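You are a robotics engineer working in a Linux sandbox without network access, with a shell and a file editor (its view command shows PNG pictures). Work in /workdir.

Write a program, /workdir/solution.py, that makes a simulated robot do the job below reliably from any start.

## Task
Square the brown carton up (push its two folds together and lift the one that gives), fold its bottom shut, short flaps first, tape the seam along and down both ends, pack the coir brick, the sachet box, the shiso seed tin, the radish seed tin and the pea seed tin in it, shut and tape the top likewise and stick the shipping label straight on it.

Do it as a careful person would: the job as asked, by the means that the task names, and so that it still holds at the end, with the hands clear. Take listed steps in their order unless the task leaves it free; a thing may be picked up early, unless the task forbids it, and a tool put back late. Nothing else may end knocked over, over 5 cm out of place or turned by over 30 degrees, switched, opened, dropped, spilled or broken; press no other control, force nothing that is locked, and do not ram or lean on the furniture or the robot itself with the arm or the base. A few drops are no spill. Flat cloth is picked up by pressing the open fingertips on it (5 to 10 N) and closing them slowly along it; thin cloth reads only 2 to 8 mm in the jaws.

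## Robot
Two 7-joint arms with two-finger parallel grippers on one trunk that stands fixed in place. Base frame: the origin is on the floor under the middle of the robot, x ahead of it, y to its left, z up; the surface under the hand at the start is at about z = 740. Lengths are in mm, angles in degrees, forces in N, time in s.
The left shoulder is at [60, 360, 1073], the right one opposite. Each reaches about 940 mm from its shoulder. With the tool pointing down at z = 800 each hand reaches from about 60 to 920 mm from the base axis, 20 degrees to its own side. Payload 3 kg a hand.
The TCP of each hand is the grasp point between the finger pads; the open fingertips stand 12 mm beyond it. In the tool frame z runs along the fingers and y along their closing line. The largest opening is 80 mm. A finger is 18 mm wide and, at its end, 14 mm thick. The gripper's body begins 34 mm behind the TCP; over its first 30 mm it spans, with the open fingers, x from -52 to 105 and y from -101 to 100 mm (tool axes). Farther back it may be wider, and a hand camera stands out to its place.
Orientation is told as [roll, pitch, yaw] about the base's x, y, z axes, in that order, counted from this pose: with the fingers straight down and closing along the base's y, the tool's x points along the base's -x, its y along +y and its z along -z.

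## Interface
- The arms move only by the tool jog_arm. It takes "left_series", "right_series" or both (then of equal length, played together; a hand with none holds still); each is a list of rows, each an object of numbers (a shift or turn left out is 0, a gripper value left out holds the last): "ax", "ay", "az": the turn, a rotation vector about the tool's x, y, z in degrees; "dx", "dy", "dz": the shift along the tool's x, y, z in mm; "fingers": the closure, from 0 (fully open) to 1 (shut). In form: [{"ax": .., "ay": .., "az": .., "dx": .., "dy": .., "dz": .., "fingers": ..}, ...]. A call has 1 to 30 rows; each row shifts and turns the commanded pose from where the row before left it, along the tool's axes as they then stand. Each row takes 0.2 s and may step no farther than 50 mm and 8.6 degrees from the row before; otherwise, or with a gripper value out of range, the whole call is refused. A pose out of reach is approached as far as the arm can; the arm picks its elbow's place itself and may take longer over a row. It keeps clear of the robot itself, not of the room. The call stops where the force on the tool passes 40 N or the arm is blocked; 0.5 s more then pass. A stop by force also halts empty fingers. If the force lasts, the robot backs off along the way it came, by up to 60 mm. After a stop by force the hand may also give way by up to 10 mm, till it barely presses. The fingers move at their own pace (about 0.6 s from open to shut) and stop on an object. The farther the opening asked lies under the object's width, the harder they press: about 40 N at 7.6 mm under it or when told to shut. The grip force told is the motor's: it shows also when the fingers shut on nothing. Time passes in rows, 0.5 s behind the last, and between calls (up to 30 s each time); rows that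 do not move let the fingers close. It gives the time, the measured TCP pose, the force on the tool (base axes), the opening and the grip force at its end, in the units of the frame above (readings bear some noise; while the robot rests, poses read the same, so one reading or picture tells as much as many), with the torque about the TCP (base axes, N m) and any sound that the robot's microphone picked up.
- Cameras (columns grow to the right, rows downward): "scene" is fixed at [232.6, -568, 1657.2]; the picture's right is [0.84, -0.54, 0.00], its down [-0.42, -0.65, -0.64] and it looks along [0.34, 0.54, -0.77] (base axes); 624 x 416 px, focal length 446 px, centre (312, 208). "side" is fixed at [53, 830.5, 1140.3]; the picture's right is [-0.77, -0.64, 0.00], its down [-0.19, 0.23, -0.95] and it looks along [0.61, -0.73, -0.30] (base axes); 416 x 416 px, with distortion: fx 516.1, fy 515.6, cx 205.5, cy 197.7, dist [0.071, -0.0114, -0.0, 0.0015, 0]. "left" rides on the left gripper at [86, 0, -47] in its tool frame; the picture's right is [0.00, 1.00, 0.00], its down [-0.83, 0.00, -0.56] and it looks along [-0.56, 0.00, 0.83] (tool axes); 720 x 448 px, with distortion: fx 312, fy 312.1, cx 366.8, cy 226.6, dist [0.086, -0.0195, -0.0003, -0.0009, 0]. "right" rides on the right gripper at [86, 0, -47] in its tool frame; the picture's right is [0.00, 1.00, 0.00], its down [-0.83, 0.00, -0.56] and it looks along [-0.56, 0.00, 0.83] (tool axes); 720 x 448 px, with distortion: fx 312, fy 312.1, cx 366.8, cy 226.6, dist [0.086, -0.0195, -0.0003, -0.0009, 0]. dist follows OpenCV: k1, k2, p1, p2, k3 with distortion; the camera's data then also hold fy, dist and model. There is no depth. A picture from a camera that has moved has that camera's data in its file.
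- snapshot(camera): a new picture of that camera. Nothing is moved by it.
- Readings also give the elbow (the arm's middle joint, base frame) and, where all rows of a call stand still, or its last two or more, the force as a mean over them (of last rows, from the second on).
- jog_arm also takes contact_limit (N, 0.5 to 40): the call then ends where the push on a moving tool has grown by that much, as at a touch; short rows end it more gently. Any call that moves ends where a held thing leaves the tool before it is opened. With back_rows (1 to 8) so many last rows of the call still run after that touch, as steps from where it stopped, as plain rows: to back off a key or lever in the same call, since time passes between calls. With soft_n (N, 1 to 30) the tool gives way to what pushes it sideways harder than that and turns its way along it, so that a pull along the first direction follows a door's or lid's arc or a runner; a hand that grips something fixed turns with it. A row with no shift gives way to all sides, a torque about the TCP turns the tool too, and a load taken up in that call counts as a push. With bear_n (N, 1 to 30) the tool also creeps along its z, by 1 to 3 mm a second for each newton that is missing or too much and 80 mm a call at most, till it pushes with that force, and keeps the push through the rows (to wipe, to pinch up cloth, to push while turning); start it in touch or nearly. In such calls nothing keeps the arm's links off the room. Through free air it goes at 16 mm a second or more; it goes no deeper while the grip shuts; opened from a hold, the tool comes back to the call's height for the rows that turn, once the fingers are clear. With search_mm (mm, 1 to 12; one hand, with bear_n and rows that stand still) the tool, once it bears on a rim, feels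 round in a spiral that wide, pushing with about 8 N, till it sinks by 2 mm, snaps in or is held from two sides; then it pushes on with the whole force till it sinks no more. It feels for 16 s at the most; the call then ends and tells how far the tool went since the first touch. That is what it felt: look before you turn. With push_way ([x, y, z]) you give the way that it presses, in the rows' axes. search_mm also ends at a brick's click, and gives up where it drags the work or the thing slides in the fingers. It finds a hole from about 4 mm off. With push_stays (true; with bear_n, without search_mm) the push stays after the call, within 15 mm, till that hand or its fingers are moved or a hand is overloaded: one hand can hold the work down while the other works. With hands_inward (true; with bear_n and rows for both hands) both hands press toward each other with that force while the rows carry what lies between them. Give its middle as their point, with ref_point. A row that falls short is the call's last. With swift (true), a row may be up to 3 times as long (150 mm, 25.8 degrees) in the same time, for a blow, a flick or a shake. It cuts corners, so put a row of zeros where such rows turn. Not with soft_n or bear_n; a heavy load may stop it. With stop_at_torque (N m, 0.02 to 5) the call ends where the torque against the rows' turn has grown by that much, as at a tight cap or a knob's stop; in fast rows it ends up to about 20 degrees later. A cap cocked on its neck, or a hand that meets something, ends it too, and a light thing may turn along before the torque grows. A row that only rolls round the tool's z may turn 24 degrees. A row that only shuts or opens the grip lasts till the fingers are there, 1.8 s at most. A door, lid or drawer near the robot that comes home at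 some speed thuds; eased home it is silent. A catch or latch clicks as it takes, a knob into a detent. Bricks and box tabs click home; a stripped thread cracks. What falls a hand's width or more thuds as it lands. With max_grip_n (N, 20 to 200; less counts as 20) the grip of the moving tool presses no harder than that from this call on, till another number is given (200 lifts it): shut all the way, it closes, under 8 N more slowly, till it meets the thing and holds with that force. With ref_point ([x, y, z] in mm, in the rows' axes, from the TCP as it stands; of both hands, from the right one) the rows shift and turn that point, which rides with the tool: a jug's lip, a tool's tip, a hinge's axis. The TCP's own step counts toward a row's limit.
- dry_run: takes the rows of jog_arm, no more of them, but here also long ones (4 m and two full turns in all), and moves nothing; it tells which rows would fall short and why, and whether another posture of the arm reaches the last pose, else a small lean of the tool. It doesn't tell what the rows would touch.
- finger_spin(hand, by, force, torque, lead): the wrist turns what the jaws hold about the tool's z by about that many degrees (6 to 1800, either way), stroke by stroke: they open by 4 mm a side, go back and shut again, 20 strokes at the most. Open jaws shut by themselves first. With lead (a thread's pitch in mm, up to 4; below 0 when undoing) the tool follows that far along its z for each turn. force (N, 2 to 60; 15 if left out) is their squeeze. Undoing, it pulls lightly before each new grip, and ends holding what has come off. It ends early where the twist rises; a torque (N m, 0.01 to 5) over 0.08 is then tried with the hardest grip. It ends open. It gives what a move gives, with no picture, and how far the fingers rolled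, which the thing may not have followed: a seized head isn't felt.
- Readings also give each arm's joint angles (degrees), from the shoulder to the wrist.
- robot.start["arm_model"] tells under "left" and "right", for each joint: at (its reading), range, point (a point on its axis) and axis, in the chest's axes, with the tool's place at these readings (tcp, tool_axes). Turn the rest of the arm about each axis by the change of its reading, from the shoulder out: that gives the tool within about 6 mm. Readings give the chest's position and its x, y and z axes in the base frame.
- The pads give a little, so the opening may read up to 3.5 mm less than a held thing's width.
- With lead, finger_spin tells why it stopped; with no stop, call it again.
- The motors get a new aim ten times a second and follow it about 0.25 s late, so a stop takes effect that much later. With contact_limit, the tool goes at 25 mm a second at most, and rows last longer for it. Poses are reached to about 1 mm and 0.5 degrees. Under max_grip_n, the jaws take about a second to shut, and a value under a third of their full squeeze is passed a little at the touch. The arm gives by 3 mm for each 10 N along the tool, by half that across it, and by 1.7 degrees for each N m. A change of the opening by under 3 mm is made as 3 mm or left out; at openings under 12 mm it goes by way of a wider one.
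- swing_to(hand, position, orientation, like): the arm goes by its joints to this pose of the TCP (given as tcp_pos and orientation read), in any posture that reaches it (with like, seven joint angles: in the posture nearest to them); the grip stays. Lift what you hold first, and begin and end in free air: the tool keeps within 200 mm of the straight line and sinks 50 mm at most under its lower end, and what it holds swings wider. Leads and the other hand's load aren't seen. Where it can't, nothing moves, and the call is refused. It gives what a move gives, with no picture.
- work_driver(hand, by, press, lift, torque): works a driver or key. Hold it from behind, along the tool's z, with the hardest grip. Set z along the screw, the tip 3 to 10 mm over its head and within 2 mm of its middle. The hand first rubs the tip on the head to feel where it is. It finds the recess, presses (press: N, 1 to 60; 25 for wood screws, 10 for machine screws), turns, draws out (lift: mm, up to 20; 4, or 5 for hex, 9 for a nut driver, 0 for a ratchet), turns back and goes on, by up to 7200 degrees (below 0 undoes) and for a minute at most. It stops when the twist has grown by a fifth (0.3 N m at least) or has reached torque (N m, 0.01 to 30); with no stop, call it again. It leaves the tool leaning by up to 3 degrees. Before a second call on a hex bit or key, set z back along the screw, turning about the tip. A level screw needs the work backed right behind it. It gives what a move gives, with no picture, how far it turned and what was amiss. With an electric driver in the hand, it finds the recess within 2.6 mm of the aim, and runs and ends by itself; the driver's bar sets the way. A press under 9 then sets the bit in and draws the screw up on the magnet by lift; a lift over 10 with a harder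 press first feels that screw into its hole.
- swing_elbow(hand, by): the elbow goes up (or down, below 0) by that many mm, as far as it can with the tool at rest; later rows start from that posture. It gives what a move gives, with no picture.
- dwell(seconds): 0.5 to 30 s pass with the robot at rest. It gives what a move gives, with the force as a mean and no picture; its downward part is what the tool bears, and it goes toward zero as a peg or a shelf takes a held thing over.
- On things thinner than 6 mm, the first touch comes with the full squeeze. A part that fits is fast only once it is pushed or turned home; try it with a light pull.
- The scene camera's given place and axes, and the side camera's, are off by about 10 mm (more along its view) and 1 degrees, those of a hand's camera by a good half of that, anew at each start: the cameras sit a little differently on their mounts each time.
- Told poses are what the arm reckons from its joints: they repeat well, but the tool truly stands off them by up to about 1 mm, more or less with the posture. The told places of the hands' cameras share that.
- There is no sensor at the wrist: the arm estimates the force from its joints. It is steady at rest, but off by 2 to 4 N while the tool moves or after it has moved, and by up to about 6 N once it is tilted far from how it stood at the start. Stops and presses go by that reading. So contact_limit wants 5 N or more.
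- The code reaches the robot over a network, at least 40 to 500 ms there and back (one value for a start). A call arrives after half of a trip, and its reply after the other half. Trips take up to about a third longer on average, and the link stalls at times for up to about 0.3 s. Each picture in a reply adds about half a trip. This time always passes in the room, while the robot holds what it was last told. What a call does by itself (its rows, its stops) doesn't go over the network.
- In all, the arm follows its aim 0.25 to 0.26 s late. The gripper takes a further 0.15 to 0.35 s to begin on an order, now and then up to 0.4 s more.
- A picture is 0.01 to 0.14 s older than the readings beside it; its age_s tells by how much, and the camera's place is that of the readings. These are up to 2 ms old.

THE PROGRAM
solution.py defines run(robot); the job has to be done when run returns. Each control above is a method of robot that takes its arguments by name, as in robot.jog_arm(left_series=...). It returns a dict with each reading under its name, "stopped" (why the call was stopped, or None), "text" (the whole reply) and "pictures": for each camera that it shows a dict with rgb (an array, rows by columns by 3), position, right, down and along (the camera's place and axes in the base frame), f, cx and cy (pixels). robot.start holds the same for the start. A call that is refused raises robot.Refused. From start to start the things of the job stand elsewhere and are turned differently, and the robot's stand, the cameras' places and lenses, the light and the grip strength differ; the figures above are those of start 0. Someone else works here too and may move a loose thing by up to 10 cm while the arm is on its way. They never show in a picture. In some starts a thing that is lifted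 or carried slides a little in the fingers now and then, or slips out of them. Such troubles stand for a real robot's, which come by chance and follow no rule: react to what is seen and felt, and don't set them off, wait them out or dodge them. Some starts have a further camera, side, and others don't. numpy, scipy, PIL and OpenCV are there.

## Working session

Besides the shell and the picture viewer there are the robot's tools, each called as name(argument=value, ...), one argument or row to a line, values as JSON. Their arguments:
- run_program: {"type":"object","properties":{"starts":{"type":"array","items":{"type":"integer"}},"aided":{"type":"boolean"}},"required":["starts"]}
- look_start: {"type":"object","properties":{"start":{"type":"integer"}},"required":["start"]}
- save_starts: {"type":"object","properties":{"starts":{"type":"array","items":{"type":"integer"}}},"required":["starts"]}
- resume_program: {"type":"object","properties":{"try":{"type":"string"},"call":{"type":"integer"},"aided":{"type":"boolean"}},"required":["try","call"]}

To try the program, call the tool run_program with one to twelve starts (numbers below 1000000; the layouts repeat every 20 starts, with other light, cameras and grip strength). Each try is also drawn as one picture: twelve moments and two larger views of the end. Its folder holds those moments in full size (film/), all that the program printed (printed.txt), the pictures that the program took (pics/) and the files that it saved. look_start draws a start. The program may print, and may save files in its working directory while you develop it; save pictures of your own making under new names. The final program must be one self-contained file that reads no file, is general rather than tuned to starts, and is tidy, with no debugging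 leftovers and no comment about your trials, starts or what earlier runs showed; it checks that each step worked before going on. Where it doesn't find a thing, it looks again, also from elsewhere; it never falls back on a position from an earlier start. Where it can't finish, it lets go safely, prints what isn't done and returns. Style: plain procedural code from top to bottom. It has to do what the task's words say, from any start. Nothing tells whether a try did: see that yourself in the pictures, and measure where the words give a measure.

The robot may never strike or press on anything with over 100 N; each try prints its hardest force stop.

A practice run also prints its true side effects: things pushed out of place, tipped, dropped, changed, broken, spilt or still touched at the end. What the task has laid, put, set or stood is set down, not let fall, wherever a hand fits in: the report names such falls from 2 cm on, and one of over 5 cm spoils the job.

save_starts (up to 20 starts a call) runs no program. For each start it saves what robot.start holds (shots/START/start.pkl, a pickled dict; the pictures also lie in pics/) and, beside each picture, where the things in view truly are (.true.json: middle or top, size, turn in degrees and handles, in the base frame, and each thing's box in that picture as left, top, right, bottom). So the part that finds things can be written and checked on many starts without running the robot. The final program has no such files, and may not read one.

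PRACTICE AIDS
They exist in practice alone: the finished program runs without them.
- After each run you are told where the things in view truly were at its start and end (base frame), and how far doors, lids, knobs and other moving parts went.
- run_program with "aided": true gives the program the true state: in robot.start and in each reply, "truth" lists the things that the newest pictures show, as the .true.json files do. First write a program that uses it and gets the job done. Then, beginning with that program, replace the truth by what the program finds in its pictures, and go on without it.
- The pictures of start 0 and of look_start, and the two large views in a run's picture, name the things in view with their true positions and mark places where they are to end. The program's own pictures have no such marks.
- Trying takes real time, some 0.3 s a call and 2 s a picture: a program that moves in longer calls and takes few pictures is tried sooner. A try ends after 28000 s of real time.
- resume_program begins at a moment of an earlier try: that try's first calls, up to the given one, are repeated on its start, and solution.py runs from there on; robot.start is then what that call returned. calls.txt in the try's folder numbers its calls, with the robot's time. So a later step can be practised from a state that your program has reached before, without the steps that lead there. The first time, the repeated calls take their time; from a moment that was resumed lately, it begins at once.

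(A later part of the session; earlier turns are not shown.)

View /tmp/scenes0.png

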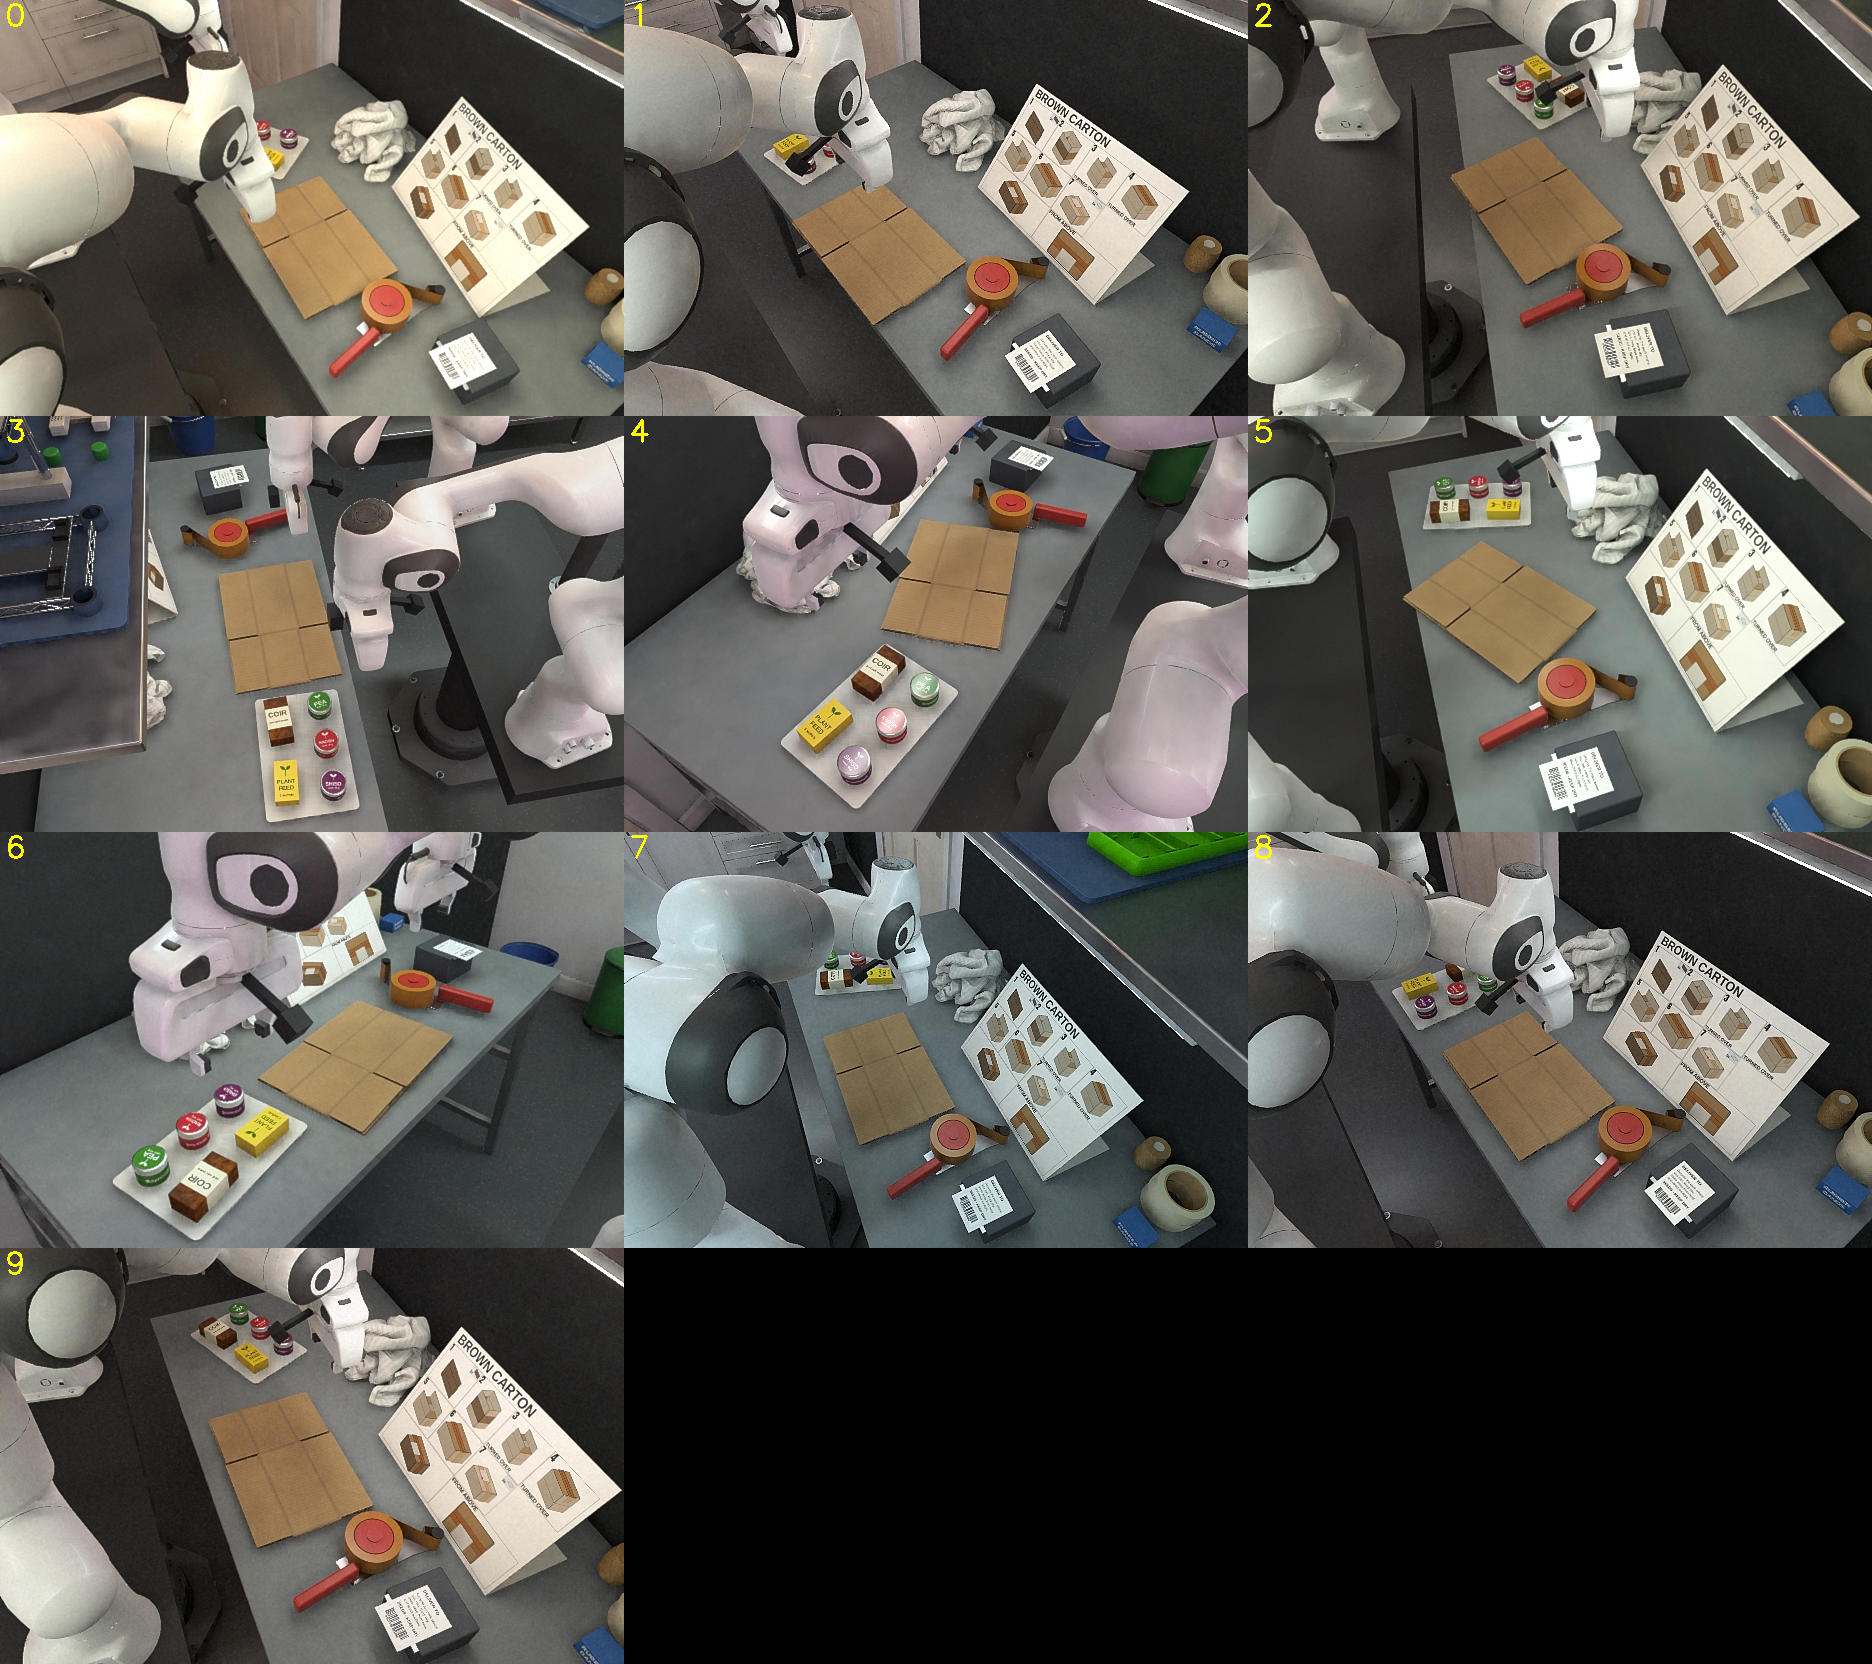

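View /tmp/scenes1.png

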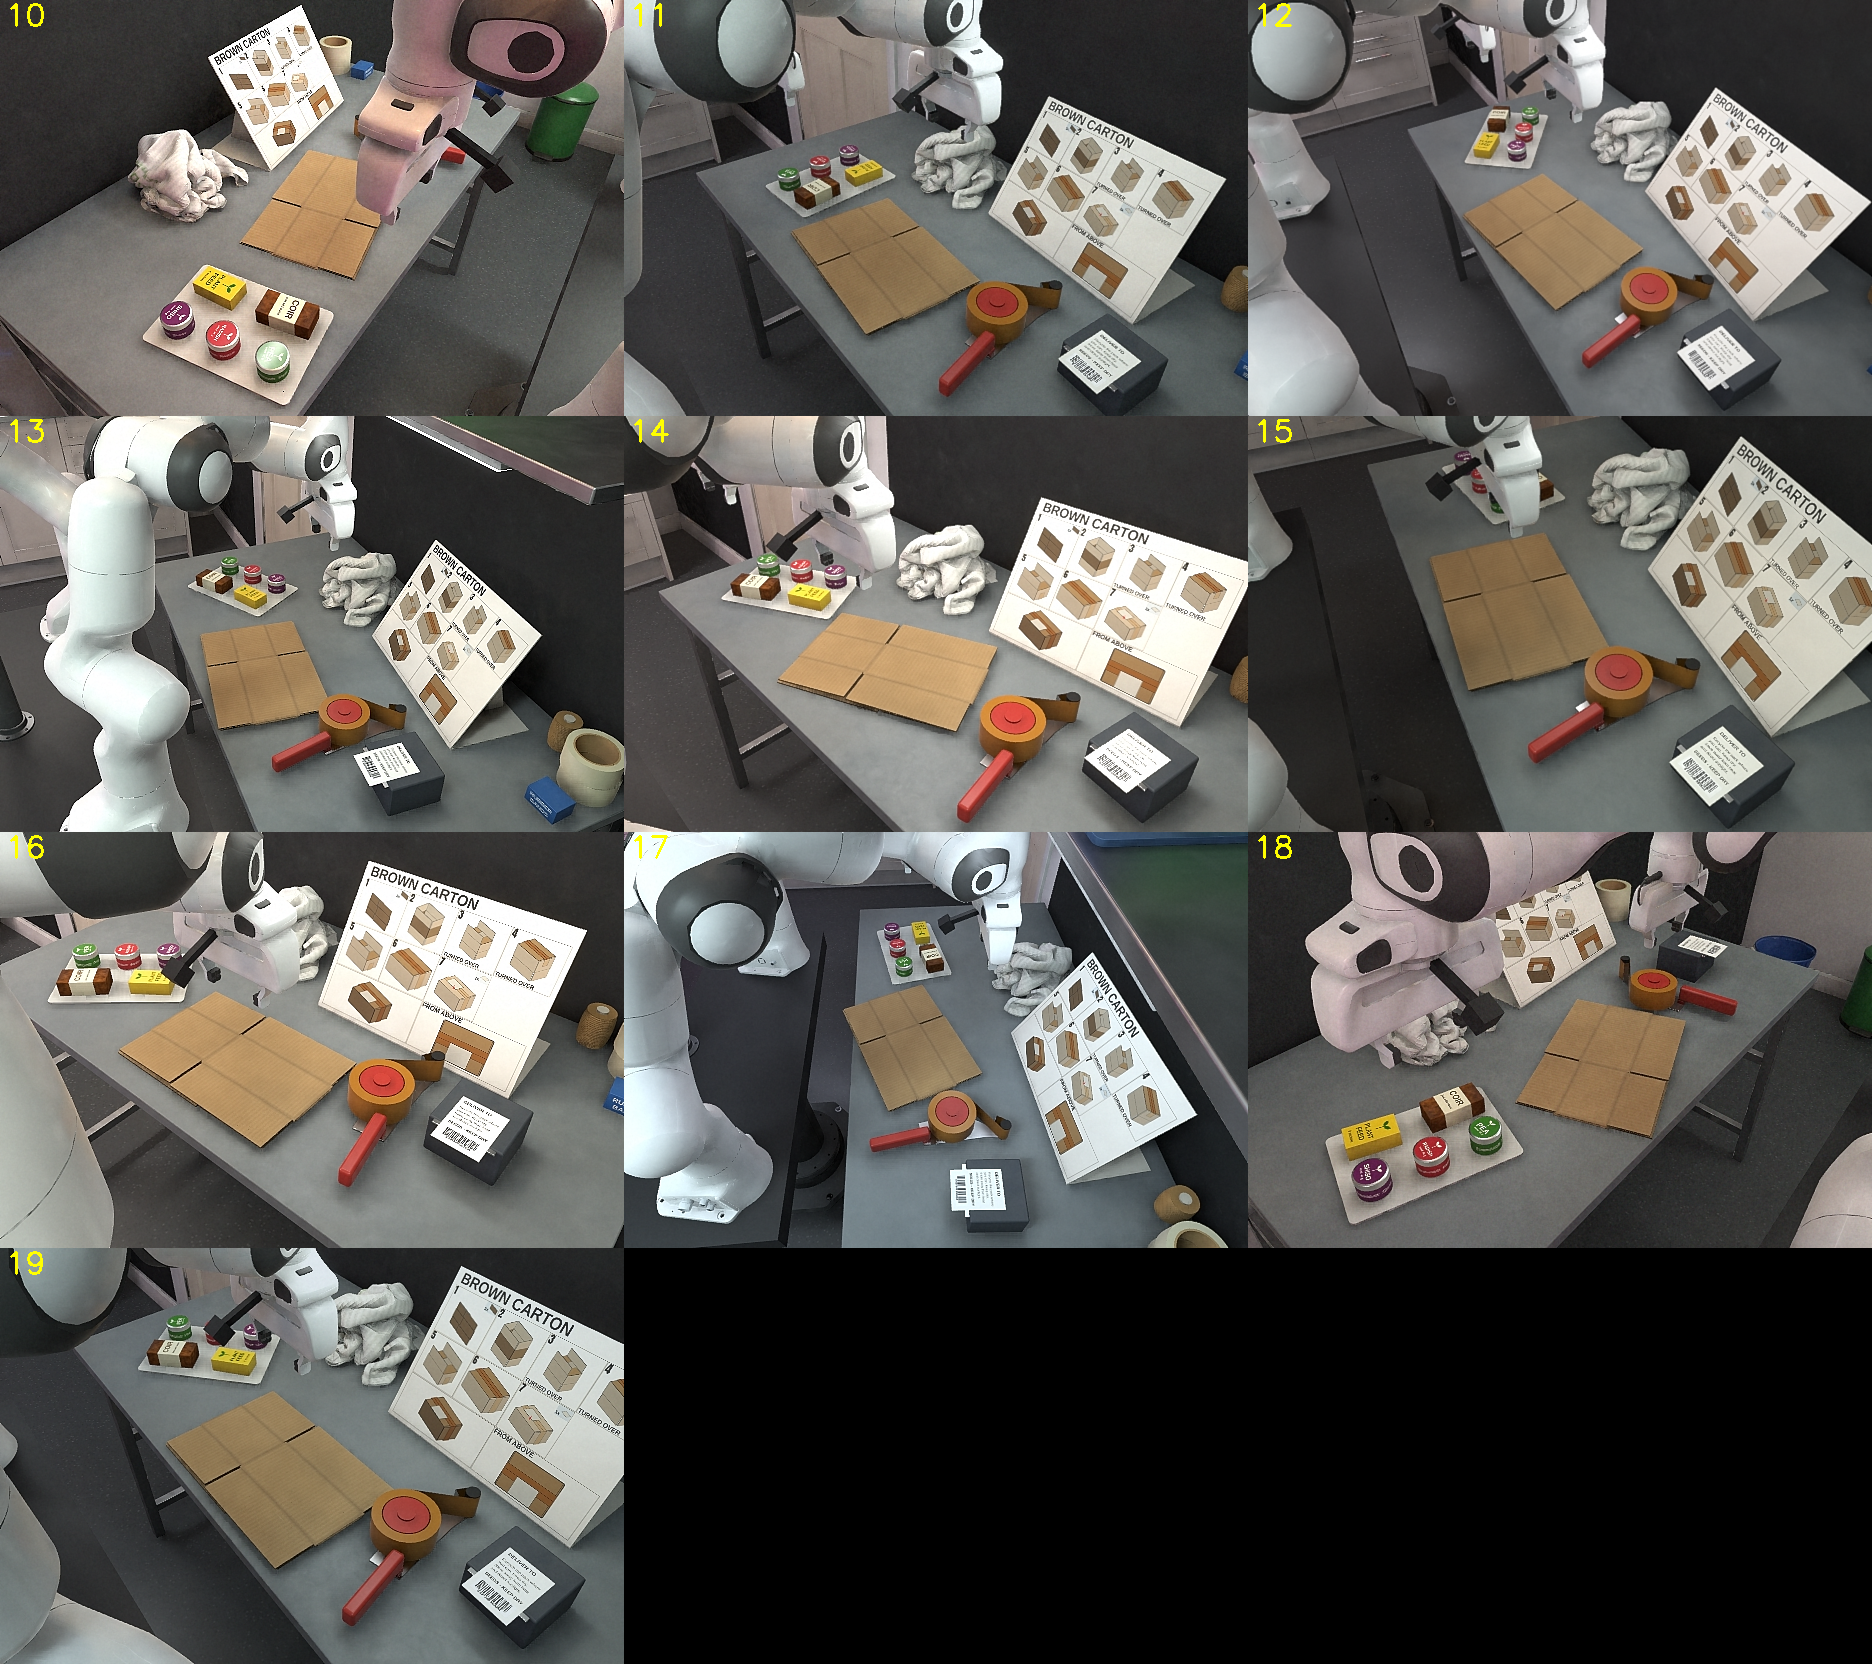

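```bash
cd /workdir; python3 -c "
import json,glob,pickle
for i in range(20):
    T={}
    for f in glob.glob(f'shots/{i}/pics/*.true.json'):
        for t in json.load(open(f))['things']: T[t['name']]=t
    s=pickle.load(open(f'shots/{i}/start.pkl','rb'))
    def g(n): 
        t=T.get(n); 
        return None if t is None else (t.get('centre',t.get('top')),t.get('yaw'))
    print(i,'carton',g('brown carton'),T['brown carton']['size'],'label',g('shipping label'),'board',g('picking board'),'L',s['left_tcp_pos'],'R',s['right_tcp_pos'],s['chest position'],list(s['pictures']))
    if i==0: names=set(T)
    print('    ',set(T)-names)
"
```

```text
0 carton ([589.0, 55.0, 742.0], -93.0) [220.0, 101.0, 4.0] label ([639.0, -457.0, 815.0], -101.0) board ([626.0, 369.0, 743.0], 32.0) L [546.0, 390.1, 1029.5] R [406.9, -54.0, 1048.9] [0.0, -0.1, 1072.9] ['scene', 'right', 'left', 'side']
     set()
1 carton ([456.0, 78.0, 742.0], -90.0) [220.0, 101.0, 4.0] label ([512.0, -456.0, 815.0], -99.0) board ([534.0, 398.0, 743.0], -81.0) L [489.4, 460.3, 1031.2] R [405.7, -62.2, 1054.2] [-0.2, -0.1, 1073.2] ['scene', 'right', 'left', 'side']
     {'brown carton right wall'}
2 carton ([405.0, 29.0, 742.0], -69.0) [220.0, 101.0, 4.0] label ([523.0, -452.0, 815.0], -92.0) board ([527.0, 363.0, 743.0], -156.0) L [446.6, 342.9, 1047.2] R [552.6, -114.9, 1043.7] [-0.0, -0.1, 1073.1] ['scene', 'right', 'left', 'side']
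     {'brown carton front top flap', 'carton leaflet', 'red tape gun'}
3 carton ([587.0, 50.0, 742.0], -88.0) [220.0, 101.0, 4.0] label ([662.0, -518.0, 815.0], -82.0) board None L [461.4, 272.7, 1075.8] R [521.0, -115.1, 1008.6] [-0.0, 0.2, 1073.0] ['scene', 'right', 'left', 'side']
     {'brown carton front top flap'}
4 carton ([483.0, 106.0, 742.0], -70.0) [220.0, 101.0, 4.0] label ([533.0, -408.0, 815.0], -92.0) board None L [476.9, 413.6, 1084.5] R [573.2, -4.0, 1008.9] [0.0, 0.2, 1072.9] ['scene', 'right', 'left', 'side']
     {'brown carton left top flap', 'brown carton right top flap', 'brown carton front top flap'}
5 carton ([425.0, 116.0, 742.0], -59.0) [220.0, 101.0, 4.0] label ([483.0, -409.0, 815.0], -90.0) board ([502.0, 422.0, 743.0], 74.0) L [412.5, 441.7, 1067.9] R [598.7, -8.7, 1051.3] [0.0, -0.0, 1073.0] ['scene', 'right', 'left', 'side']
     {'red tape gun', 'brown carton front top flap', 'brown carton right wall'}
6 carton ([610.0, 135.0, 742.0], -86.0) [220.0, 101.0, 4.0] label ([649.0, -406.0, 815.0], -95.0) board ([641.0, 431.0, 743.0], 7.0) L [503.0, 476.7, 1058.9] R [543.4, -27.2, 1047.9] [-0.1, 0.0, 1072.9] ['scene', 'right', 'left', 'side']
     {'brown carton right wall'}
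7 carton ([410.0, 105.0, 742.0], -90.0) [220.0, 101.0, 4.0] label ([472.0, -400.0, 815.0], -90.0) board ([465.0, 443.0, 743.0], 73.0) L [423.6, 535.3, 1051.3] R [483.3, 43.3, 1026.5] [0.2, 0.0, 1072.8] ['scene', 'right', 'left', 'side']
     {'brown carton left top flap', 'brown carton front top flap', 'brown carton right wall'}
8 carton ([560.0, 5.0, 742.0], -90.0) [220.0, 101.0, 4.0] label ([622.0, -500.0, 815.0], -90.0) board ([557.0, 309.0, 743.0], -90.0) L [517.7, 283.3, 1013.2] R [566.0, -124.4, 1002.8] [0.0, -0.1, 1073.0] ['scene', 'right', 'left', 'side']
     {'brown carton front top flap', 'brown carton right wall'}
9 carton ([460.0, -45.0, 742.0], -90.0) [220.0, 101.0, 4.0] label ([522.0, -550.0, 815.0], -90.0) board None L [519.5, 281.4, 1076.0] R [560.7, -97.6, 1009.7] [-0.0, 0.1, 1073.3] ['scene', 'right', 'left', 'side']
     {'brown carton left top flap', 'brown carton right top flap', 'brown carton front top flap', 'brown carton right wall'}
10 carton ([648.0, 204.0, 742.0], -78.0) [220.0, 101.0, 4.0] label ([700.0, -362.0, 815.0], -85.0) board None L [388.0, 388.9, 1085.0] R [483.8, 40.4, 979.4] [0.1, 0.2, 1072.9] ['scene', 'right', 'left', 'side']
     {'red tape gun'}
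11 carton ([582.0, 53.0, 742.0], -95.0) [220.0, 101.0, 4.0] label ([660.0, -506.0, 815.0], -94.0) board ([645.0, 305.0, 743.0], 95.0) L [546.1, 304.5, 1010.2] R [665.9, -130.6, 1066.0] [0.0, 0.1, 1073.1] ['scene', 'right', 'left', 'side']
     {'red tape gun', 'brown carton right top flap', 'brown carton right wall'}
12 carton ([537.0, -24.0, 742.0], -80.0) [220.0, 101.0, 4.0] label ([622.0, -550.0, 815.0], -90.0) board ([635.0, 309.0, 743.0], -39.0) L [592.7, 364.3, 1005.7] R [584.6, -107.2, 1081.7] [-0.1, -0.0, 1072.9] ['scene', 'right', 'left', 'side']
     {'brown carton left top flap', 'brown carton front top flap', 'brown carton right wall'}
13 carton ([401.0, 47.0, 742.0], -98.0) [220.0, 101.0, 4.0] label ([488.0, -461.0, 815.0], -94.0) board ([471.0, 361.0, 743.0], 31.0) L [368.3, 358.2, 1050.0] R [562.0, -10.0, 1065.2] [0.1, -0.1, 1072.9] ['scene', 'right', 'left', 'side']
     {'brown carton left top flap', 'brown carton front top flap', 'carton leaflet', 'brown carton right wall'}
14 carton ([580.0, 84.0, 742.0], -65.0) [220.0, 101.0, 4.0] label ([672.0, -456.0, 815.0], -99.0) board ([625.0, 401.0, 743.0], 29.0) L [519.1, 446.1, 1008.3] R [483.0, -46.3, 1040.2] [0.0, -0.1, 1073.1] ['scene', 'right', 'left', 'side']
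     set()
15 carton ([503.0, 77.0, 742.0], -94.0) [220.0, 101.0, 4.0] label ([621.0, -471.0, 815.0], -79.0) board ([616.0, 399.0, 743.0], -171.0) L [539.3, 376.1, 1019.9] R [483.0, -45.8, 990.1] [0.0, -0.1, 1073.1] ['scene', 'right', 'left', 'side']
     {'brown carton right wall'}
16 carton ([560.0, 105.0, 742.0], -90.0) [220.0, 101.0, 4.0] label ([622.0, -400.0, 815.0], -90.0) board ([595.0, 406.0, 743.0], 41.0) L [486.7, 426.9, 997.3] R [478.7, -78.7, 999.7] [0.0, -0.1, 1073.0] ['scene', 'right', 'left', 'side']
     {'brown carton right top flap', 'brown carton right wall'}Traceback (most recent call last):
  File "<string>", line 11, in <module>
    print(i,'carton',g('brown carton'),T['brown carton']['size'],'label',g('shipping label'),'board',g('picking board'),'L',s['left_tcp_pos'],'R',s['right_tcp_pos'],s['chest position'],list(s['pictures']))
                                       ~^^^^^^^^^^^^^^^^
KeyError: 'brown carton'
```

```bash
cd /workdir; python3 -c "
import json,glob,pickle
for i in range(20):
    T={}
    for f in glob.glob(f'shots/{i}/pics/*.true.json'):
        for t in json.load(open(f))['things']: T[t['name']]=t
    for n in T:
        if 'gun' in n or 'leaflet' in n: print(i,T[n])
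    if i in (9,):
        for n in T: print('   ',{k:v for k,v in T[n].items() if k!='box'})
for i in range(17,20):
    T={}
    for f in glob.glob(f'shots/{i}/pics/*.true.json'):
        for t in json.load(open(f))['things']: T[t['name']]=t
    print(i,[(n,T[n].get('centre',T[n].get('top')),T[n].get('yaw')) for n in T if 'flap' not in n])
for i in range(20):
    s=pickle.load(open(f'shots/{i}/start.pkl','rb'))
    print(i,list(s['pictures']), s['pictures']['scene']['position'], s['pictures']['right']['f'], s['pictures']['right']['rgb'].shape, s['pictures']['left']['f'],s['pictures']['left'].get('dist'))
"
```

```text
2 {'name': 'red tape gun', 'centre': [500.0, -290.0, 769.0], 'size': [307.0, 125.0, 58.0], 'yaw': 13.0, 'tilt': 0, 'foot_top_z': [740.0, 798.0], 'handles': [[412.0, -327.0, 769.0]]}
2 {'name': 'carton leaflet', 'centre': [829.0, -190.0, 873.0], 'size': [420.0, 193.0, 265.0], 'yaw': -86.0, 'tilt': 0, 'foot_top_z': [740.0, 1005.0], 'box': [-16, 291, 187, 465]}
5 {'name': 'red tape gun', 'centre': [498.0, -236.0, 769.0], 'size': [307.0, 125.0, 58.0], 'yaw': 11.0, 'tilt': 0, 'foot_top_z': [740.0, 798.0], 'handles': [[410.0, -271.0, 769.0]]}
    {'name': 'brown carton', 'centre': [460.0, -45.0, 742.0], 'size': [220.0, 101.0, 4.0], 'yaw': -90.0, 'tilt': 0, 'foot_top_z': [740.0, 743.0]}
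    {'name': 'coir brick', 'centre': [443.0, 349.0, 763.0], 'size': [52.0, 100.0, 34.0], 'yaw': 25.0, 'tilt': 0, 'foot_top_z': [746.0, 780.0]}
    {'name': 'brown carton inside', 'top': [415.0, -45.0, 818.0], 'size': [208.0, 138.0], 'yaw': -90.0}
    {'name': 'sachet box', 'centre': [496.0, 220.0, 761.0], 'size': [48.0, 85.0, 30.0], 'yaw': 18.0, 'tilt': 0, 'foot_top_z': [746.0, 776.0]}
    {'name': 'shiso seed tin', 'centre': [591.0, 235.0, 766.0], 'size': [54.0, 54.0, 40.0], 'yaw': 14.0, 'tilt': 0, 'foot_top_z': [746.0, 786.0]}
    {'name': 'radish seed tin', 'centre': [556.0, 320.0, 766.0], 'size': [54.0, 54.0, 40.0], 'yaw': 24.0, 'tilt': 0, 'foot_top_z': [746.0, 786.0]}
    {'name': 'pea seed tin', 'centre': [521.0, 406.0, 766.0], 'size': [54.0, 54.0, 40.0], 'yaw': 34.0, 'tilt': 0, 'foot_top_z': [746.0, 786.0]}
    {'name': 'shipping label', 'centre': [522.0, -550.0, 815.0], 'size': [76.0, 100.0, 0.0], 'yaw': -90.0, 'tilt': 0, 'foot_top_z': [814.0, 816.0]}
    {'name': 'brown carton front top flap', 'centre': [549.0, -45.0, 742.0], 'handles': [[579.0, -45.0, 742.0]], 'moves': 'turns', 'axis': [0.0, -1.0, 0.0], 'pivot': [511.0, -45.0, 742.0], 'now': 0.0, 'shut_open': [90.0, 0.0]}
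    {'name': 'brown carton left top flap', 'centre': [545.0, -10.0, 748.0], 'handles': [[575.0, -10.0, 748.0]], 'moves': 'turns', 'axis': [0.0, 1.0, -0.03], 'pivot': [507.0, -10.0, 748.0], 'now': 0.0, 'shut_open': [90.0, 0.0]}
    {'name': 'brown carton back top flap', 'centre': [549.0, -195.0, 751.0], 'handles': [[579.0, -195.0, 751.0]], 'moves': 'turns', 'axis': [0.0, 1.0, 0.0], 'pivot': [511.0, -195.0, 751.0], 'now': 0.0, 'shut_open': [90.0, 0.0]}
    {'name': 'brown carton left wall', 'centre': [460.0, -10.0, 748.0], 'moves': 'turns', 'axis': [-1.0, 0.0, 0.0], 'pivot': [460.0, -85.0, 749.0], 'now': 2.0, 'shut_open': [90.0, 0.0]}
    {'name': 'brown carton back wall', 'centre': [460.0, -195.0, 751.0], 'moves': 'turns', 'axis': [-1.0, 0.0, 0.0], 'pivot': [460.0, -305.0, 749.0], 'now': 178.0, 'shut_open': [90.0, 0.0]}
    {'name': 'brown carton right top flap', 'centre': [545.0, -230.0, 744.0], 'handles': [[575.0, -230.0, 744.0]], 'moves': 'turns', 'axis': [0.0, -1.0, 0.03], 'pivot': [507.0, -230.0, 744.0], 'now': -0.0, 'shut_open': [90.0, 0.0]}
    {'name': 'brown carton right wall', 'centre': [460.0, -230.0, 744.0], 'moves': 'turns', 'axis': [-1.0, 0.0, 0.0], 'pivot': [460.0, -155.0, 743.0], 'now': 2.0, 'shut_open': [90.0, 0.0]}
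    {'name': 'brown carton front bottom flap', 'centre': [371.0, -45.0, 742.0], 'handles': [[341.0, -9.0, 742.0]], 'moves': 'turns', 'axis': [0.0, 1.0, 0.0], 'pivot': [409.0, -45.0, 742.0], 'now': 0.0, 'shut_open': [90.0, 0.0]}
10 {'name': 'red tape gun', 'centre': [620.0, -154.0, 769.0], 'size': [307.0, 125.0, 58.0], 'yaw': 10.0, 'tilt': 0, 'foot_top_z': [740.0, 798.0], 'handles': [[531.0, -188.0, 769.0]], 'box': [-13, 234, 78, 353]}
11 {'name': 'red tape gun', 'centre': [607.0, -323.0, 769.0], 'size': [307.0, 125.0, 58.0], 'yaw': 13.0, 'tilt': 0, 'foot_top_z': [740.0, 798.0], 'handles': [[519.0, -360.0, 769.0]]}
13 {'name': 'carton leaflet', 'centre': [784.0, -227.0, 873.0], 'size': [420.0, 193.0, 265.0], 'yaw': -96.0, 'tilt': 0, 'foot_top_z': [740.0, 1005.0], 'box': [-16, 309, 167, 465]}
17 {'name': 'carton leaflet', 'centre': [831.0, -221.0, 873.0], 'size': [420.0, 193.0, 265.0], 'yaw': -86.0, 'tilt': 0, 'foot_top_z': [740.0, 1005.0], 'box': [-14, 310, 65, 407]}
17 {'name': 'red tape gun', 'centre': [490.0, -287.0, 769.0], 'size': [307.0, 125.0, 58.0], 'yaw': 9.0, 'tilt': 0, 'foot_top_z': [740.0, 798.0], 'handles': [[400.0, -319.0, 769.0]]}
18 {'name': 'red tape gun', 'centre': [601.0, -327.0, 769.0], 'size': [307.0, 125.0, 58.0], 'yaw': 9.0, 'tilt': 0, 'foot_top_z': [740.0, 798.0], 'handles': [[511.0, -359.0, 769.0]]}
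17 [('coir brick', [524.0, 294.0, 763.0], -167.0), ('brown carton inside', [367.0, 33.0, 818.0], -70.0), ('sachet box', [499.0, 431.0, 761.0], -174.0), ('shiso seed tin', [402.0, 436.0, 766.0], -178.0), ('radish seed tin', [419.0, 345.0, 766.0], -168.0), ('pea seed tin', [436.0, 255.0, 766.0], -158.0), ('shipping label', [550.0, -454.0, 815.0], -94.0), ('picking board', [466.0, 354.0, 743.0], -170.0), ('brown carton back wall', [461.0, -92.0, 751.0], None), ('brown carton right wall', [473.0, -125.0, 744.0], None), ('carton leaflet', [831.0, -221.0, 873.0], -86.0), ('brown carton left wall', [397.0, 81.0, 748.0], None), ('red tape gun', [490.0, -287.0, 769.0], 9.0)]
18 [('brown carton', [545.0, 11.0, 742.0], -68.0), ('coir brick', [680.0, 253.0, 763.0], 164.0), ('brown carton inside', [503.0, -5.0, 818.0], -68.0), ('sachet box', [726.0, 386.0, 761.0], 157.0), ('shiso seed tin', [644.0, 437.0, 766.0], 153.0), ('radish seed tin', [614.0, 350.0, 766.0], 163.0), ('pea seed tin', [584.0, 263.0, 766.0], 173.0), ('shipping label', [621.0, -508.0, 815.0], -85.0), ('brown carton back wall', [600.0, -128.0, 751.0], None), ('red tape gun', [601.0, -327.0, 769.0], 9.0), ('brown carton left wall', [532.0, 44.0, 748.0], None)]
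19 [('brown carton', [481.0, 61.0, 742.0], -89.0), ('coir brick', [494.0, 397.0, 763.0], 44.0), ('brown carton inside', [437.0, 60.0, 818.0], -89.0), ('sachet box', [585.0, 291.0, 761.0], 37.0), ('shiso seed tin', [671.0, 336.0, 766.0], 33.0), ('radish seed tin', [610.0, 406.0, 766.0], 43.0), ('pea seed tin', [550.0, 475.0, 766.0], 53.0), ('shipping label', [572.0, -450.0, 815.0], -90.0), ('brown carton back wall', [483.0, -89.0, 751.0], None), ('brown carton right wall', [483.0, -125.0, 744.0], None), ('picking board', [574.0, 374.0, 743.0], 41.0), ('brown carton left wall', [481.0, 96.0, 748.0], None)]
0 ['scene', 'right', 'left', 'side'] [ 232.6 -568.  1657.2] 312.0 (448, 720, 3) 312.0 [ 0.086  -0.0195 -0.0003 -0.0009  0.    ]
1 ['scene', 'right', 'left', 'side'] [ 139.  -622.2 1602.4] 312.0 (448, 720, 3) 312.0 [ 0.086  -0.0195 -0.0003 -0.0009  0.    ]
2 ['scene', 'right', 'left', 'side'] [ 345.2 -693.3 1562.3] 312.0 (448, 720, 3) 312.0 [ 0.086  -0.0195 -0.0003 -0.0009  0.    ]
3 ['scene', 'right', 'left', 'side'] [ 632.2  831.  1894.9] 312.0 (448, 720, 3) 312.0 [ 0.086  -0.0195 -0.0003 -0.0009  0.    ]
4 ['scene', 'right', 'left', 'side'] [ 126.8  724.4 1535.9] 312.0 (448, 720, 3) 312.0 [ 0.086  -0.0195 -0.0003 -0.0009  0.    ]
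5 ['scene', 'right', 'left', 'side'] [ 354.1 -691.2 1577.9] 312.0 (448, 720, 3) 312.0 [ 0.086  -0.0195 -0.0003 -0.0009  0.    ]
6 ['scene', 'right', 'left', 'side'] [ 149.9  765.1 1375.3] 312.0 (448, 720, 3) 312.0 [ 0.086  -0.0195 -0.0003 -0.0009  0.    ]
7 ['scene', 'right', 'left', 'side'] [ 273.9 -580.2 1645.3] 312.0 (448, 720, 3) 312.0 [ 0.086  -0.0195 -0.0003 -0.0009  0.    ]
8 ['scene', 'right', 'left', 'side'] [ 236.7 -671.1 1613.8] 312.0 (448, 720, 3) 312.0 [ 0.086  -0.0195 -0.0003 -0.0009  0.    ]
9 ['scene', 'right', 'left', 'side'] [ 267.2 -741.5 1603.1] 312.0 (448, 720, 3) 312.0 [ 0.086  -0.0195 -0.0003 -0.0009  0.    ]
10 ['scene', 'right', 'left', 'side'] [ 224.2  827.9 1433.8] 312.0 (448, 720, 3) 312.0 [ 0.086  -0.0195 -0.0003 -0.0009  0.    ]
11 ['scene', 'right', 'left', 'side'] [ 125.3 -751.1 1454.7] 312.0 (448, 720, 3) 312.0 [ 0.086  -0.0195 -0.0003 -0.0009  0.    ]
12 ['scene', 'right', 'left', 'side'] [ 229.  -764.4 1519.5] 312.0 (448, 720, 3) 312.0 [ 0.086  -0.0195 -0.0003 -0.0009  0.    ]
13 ['scene', 'right', 'left', 'side'] [   73.6 -1069.1  1627.4] 312.0 (448, 720, 3) 312.0 [ 0.086  -0.0195 -0.0003 -0.0009  0.    ]
14 ['scene', 'right', 'left', 'side'] [  86.9 -646.5 1429.3] 312.0 (448, 720, 3) 312.0 [ 0.086  -0.0195 -0.0003 -0.0009  0.    ]
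15 ['scene', 'right', 'left', 'side'] [ 274.  -749.3 1513.8] 312.0 (448, 720, 3) 312.0 [ 0.086  -0.0195 -0.0003 -0.0009  0.    ]
16 ['scene', 'right', 'left', 'side'] [  35.2 -560.4 1439.8] 312.0 (448, 720, 3) 312.0 [ 0.086  -0.0195 -0.0003 -0.0009  0.    ]
17 ['scene', 'right', 'left', 'side'] [ 444.9 -703.1 1589.8] 312.0 (448, 720, 3) 312.0 [ 0.086  -0.0195 -0.0003 -0.0009  0.    ]
18 ['scene', 'right', 'left', 'side'] [ 102.7  639.1 1413.1] 312.0 (448, 720, 3) 312.0 [ 0.086  -0.0195 -0.0003 -0.0009  0.    ]
19 ['scene', 'right', 'left', 'side'] [ 115.1 -652.5 1505.3] 312.0 (448, 720, 3) 312.0 [ 0.086  -0.0195 -0.0003 -0.0009  0.    ]
```

```bash
cd /workdir; python3 -c "
import cv2, numpy as np
im=cv2.imread('shots/16/pics/000_scene.png')
cv2.imwrite('/tmp/a.png',cv2.resize(im[20:400,290:624],None,fx=3.5,fy=3.5,interpolation=cv2.INTER_CUBIC))
"
```

```text
(no output)
```

View /tmp/a.png

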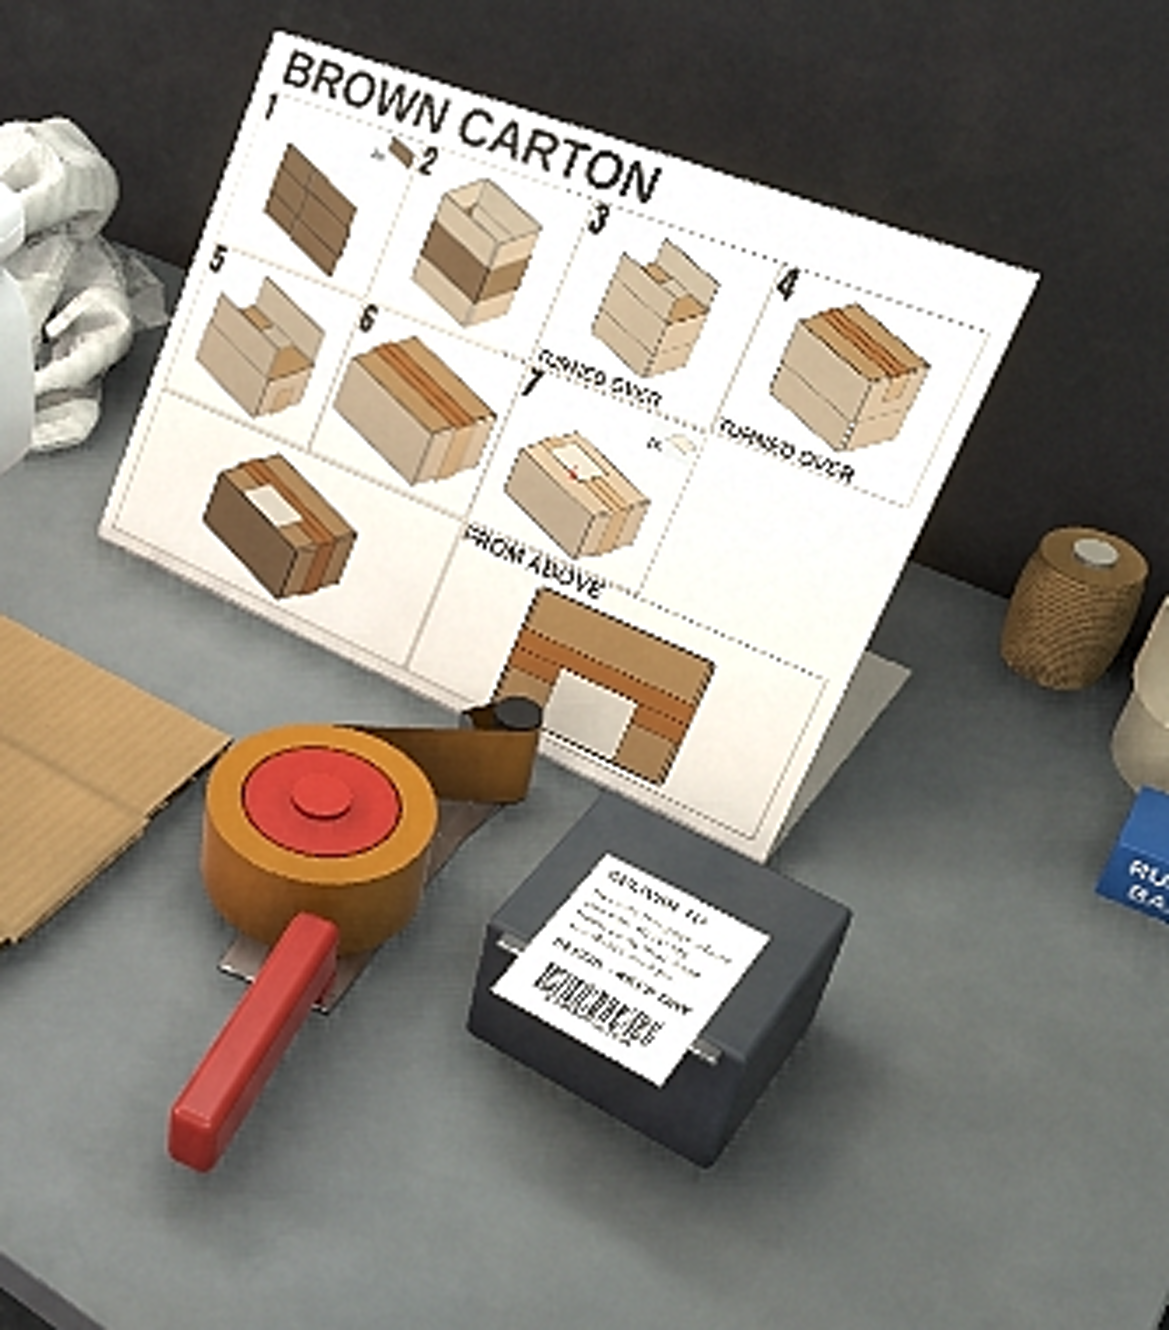

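```bash
mkdir -p /workdir/dev && cd /workdir/dev && cat > lib0.py <<'EOF'
import numpy as np, cv2, pickle, json
from scipy.spatial.transform import Rotation as Rot
np.set_printoptions(precision=1, suppress=True, linewidth=200)
R0 = np.diag([-1., 1., -1.])
HANDS = ('left', 'right')
S = {}

def rot(axis, deg):
    a = np.array(axis, float)
    return Rot.from_rotvec(a / np.linalg.norm(a) * np.radians(deg)).as_matrix()
def Rx(d): return rot([1, 0, 0], d)
def Ry(d): return rot([0, 1, 0], d)
def Rz(d): return rot([0, 0, 1], d)
def V(*a): return np.array(a, float)
def unit(v): return np.array(v, float) / np.linalg.norm(v)
def ori2R(o): return Rot.from_euler('xyz', o, degrees=True).as_matrix() @ R0
def R2ori(R): return Rot.from_matrix(R @ R0).as_euler('xyz', degrees=True)
def frame(z, y=None, x=None):
    z = unit(z)
    if y is not None:
        y = unit(np.array(y, float) - z * np.dot(y, z)); x = np.cross(y, z)
    else:
        x = unit(np.array(x, float) - z * np.dot(x, z)); y = np.cross(z, x)
    return np.column_stack([x, y, z])

def init(robot):
    S['robot'] = robot; S['r'] = robot.start; S['n'] = 0; S['truth'] = {}
    note(robot.start)
def note(r):
    if 'left_tcp_pos' in r: S['r'] = r
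    for t in r.get('truth', []) or []:
        S['truth'][t['name']] = t
    return r
def pos(h): return np.array(S['r'][h + '_tcp_pos'], float)
def ori(h): return ori2R(S['r'][h + '_orientation'])
def force(h): return np.array(S['r'][h + '_force'], float)
def width(h): return S['r'][h + '_gripper_width']
def report(tag=''):
    r = S['r']
    print('[%s] t=%.1f stop=%s' % (tag, r['clock'], r['stopped']))
    for h in HANDS:
        print('   ', h[0], pos(h), np.array(r[h + '_orientation']), 'F', force(h), 'T', r[h + '_torque'], 'w', width(h), 'g', r[h + '_grasp_force'], 'q', np.round(r[h + '_joint angles']))
    extra = [l for l in r['text'].split('\n') if not l.startswith(('left_', 'right_', 'clock', 'chest'))]
    if extra: print('    ', extra)

def steps_for(a, b, mm, deg):
    ang = np.degrees(np.linalg.norm(Rot.from_matrix(a[1].T @ b[1]).as_rotvec()))
    return max(1, int(np.ceil(max(np.linalg.norm(b[0] - a[0]) / mm, ang / deg))))
def between(a, b, t):
    return (a[0] + (b[0] - a[0]) * t, a[1] @ Rot.from_rotvec(Rot.from_matrix(a[1].T @ b[1]).as_rotvec() * t).as_matrix())
def row(a, b):
    d = a[1].T @ (b[0] - a[0]); w = np.degrees(Rot.from_matrix(a[1].T @ b[1]).as_rotvec())
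    return dict(dx=float(d[0]), dy=float(d[1]), dz=float(d[2]), ax=float(w[0]), ay=float(w[1]), az=float(w[2]))

def move(left=None, right=None, mm=40, deg=8, lf=None, rf=None, **kw):
    """left/right: a pose (p, R) or a list of them (equal length for both hands)."""
    ways = {h: ([w] if isinstance(w, tuple) else w) for h, w in (('left', left), ('right', right)) if w is not None}
    cur = {h: (pos(h), ori(h)) for h in ways}
    rows = {h: [] for h in ways}
    for i in range(len(next(iter(ways.values())))):
        nxt = {h: (np.array(ways[h][i][0], float) if ways[h][i][0] is not None else cur[h][0], ways[h][i][1] if ways[h][i][1] is not None else cur[h][1]) for h in ways}
        n = max(steps_for(cur[h], nxt[h], mm, deg) for h in ways)
        for h in ways:
            for k in range(n):
                rows[h].append(row(between(cur[h], nxt[h], k / n), between(cur[h], nxt[h], (k + 1) / n)))
        cur = nxt
    for h, f in (('left', lf), ('right', rf)):
        if f is not None and h in rows: rows[h][0]['fingers'] = f
    n = len(next(iter(rows.values())))
    for i in range(0, n, 30):
        r = note(S['robot'].jog_arm(**{h + '_series': rows[h][i:i + 30] for h in rows}, **kw))
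        if r['stopped']: break
    return r
def go(h, p=None, R=None, f=None, **kw):
    return move(**{h: (p, R), h[0] + 'f': f}, **kw)
def grip(left=None, right=None, **kw):
    a = {h + '_series': [dict(fingers=f)] for h, f in (('left', left), ('right', right)) if f is not None}
    return note(S['robot'].jog_arm(**a, **kw))
def snap(cam, name=None):
    r = note(S['robot'].snapshot(camera=cam))
    p = r['pictures'][cam]
    if name:
        cv2.imwrite(name + '.png', p['rgb'][:, :, ::-1])
        pickle.dump(p, open(name + '.pkl', 'wb'))
    return p
def cam_pose(cam_pos, target, up=None, x=None):
    """tool pose which puts the hand camera at cam_pos looking at target; 'x' is the rough way of the tool's x."""
    along = unit(np.array(target, float) - cam_pos)
    down = -np.array(x, float); down = unit(down - along * down.dot(along))
    right = np.cross(down, along)
    C = np.column_stack([right, down, along])
    Ct = np.column_stack([[0, 1, 0], unit([-0.827, 0, -0.562]), unit([-0.562, 0, 0.827])])
    R = C @ Ct.T
    return (np.array(cam_pos, float) - R @ V(86, 0, -47), R)
EOF
cat > e1.py <<'EOF'
def run(robot):
    init(robot)
    print([a for a in dir(robot) if not a.startswith('_')])
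    print(robot.start.get('truth'))
    report('start')
    # layout 16
    r = move(right=cam_pose(V(600, -170, 1010), V(880, -170, 870), x=[-1, 0, -1]))
    print(r['text']); print(r.keys(), r['pictures'].keys())
    report('leaflet')
    snap('right', 'leaf1')
    g = V(580, -240, 770)
    move(right=cam_pose(g + V(-60, 0, 260), g, x=[-1, 0, 0])); report('gun'); snap('right', 'gun1')
    g = V(690, -220, 770)
    move(right=cam_pose(g + V(-60, 0, 150), g, x=[-1, 0, 0])); report('gun'); snap('right', 'gun2')
    go('right', pos('right') + V(-60, 0, 100))
    g = V(620, -400, 815)
    move(right=cam_pose(g + V(-150, 0, 120), g, x=[-1, 0, 0])); report('label'); snap('right', 'label1')
    snap('scene', 'scene'); snap('side', 'side')
EOF
cat > mk.sh <<'EOF'
#!/bin/bash
cd /workdir/dev; cat "$@" > /workdir/solution.py; python3 -m py_compile /workdir/solution.py && echo ok
EOF
chmod +x mk.sh; ./mk.sh lib0.py e1.py
```

```text
ok
```

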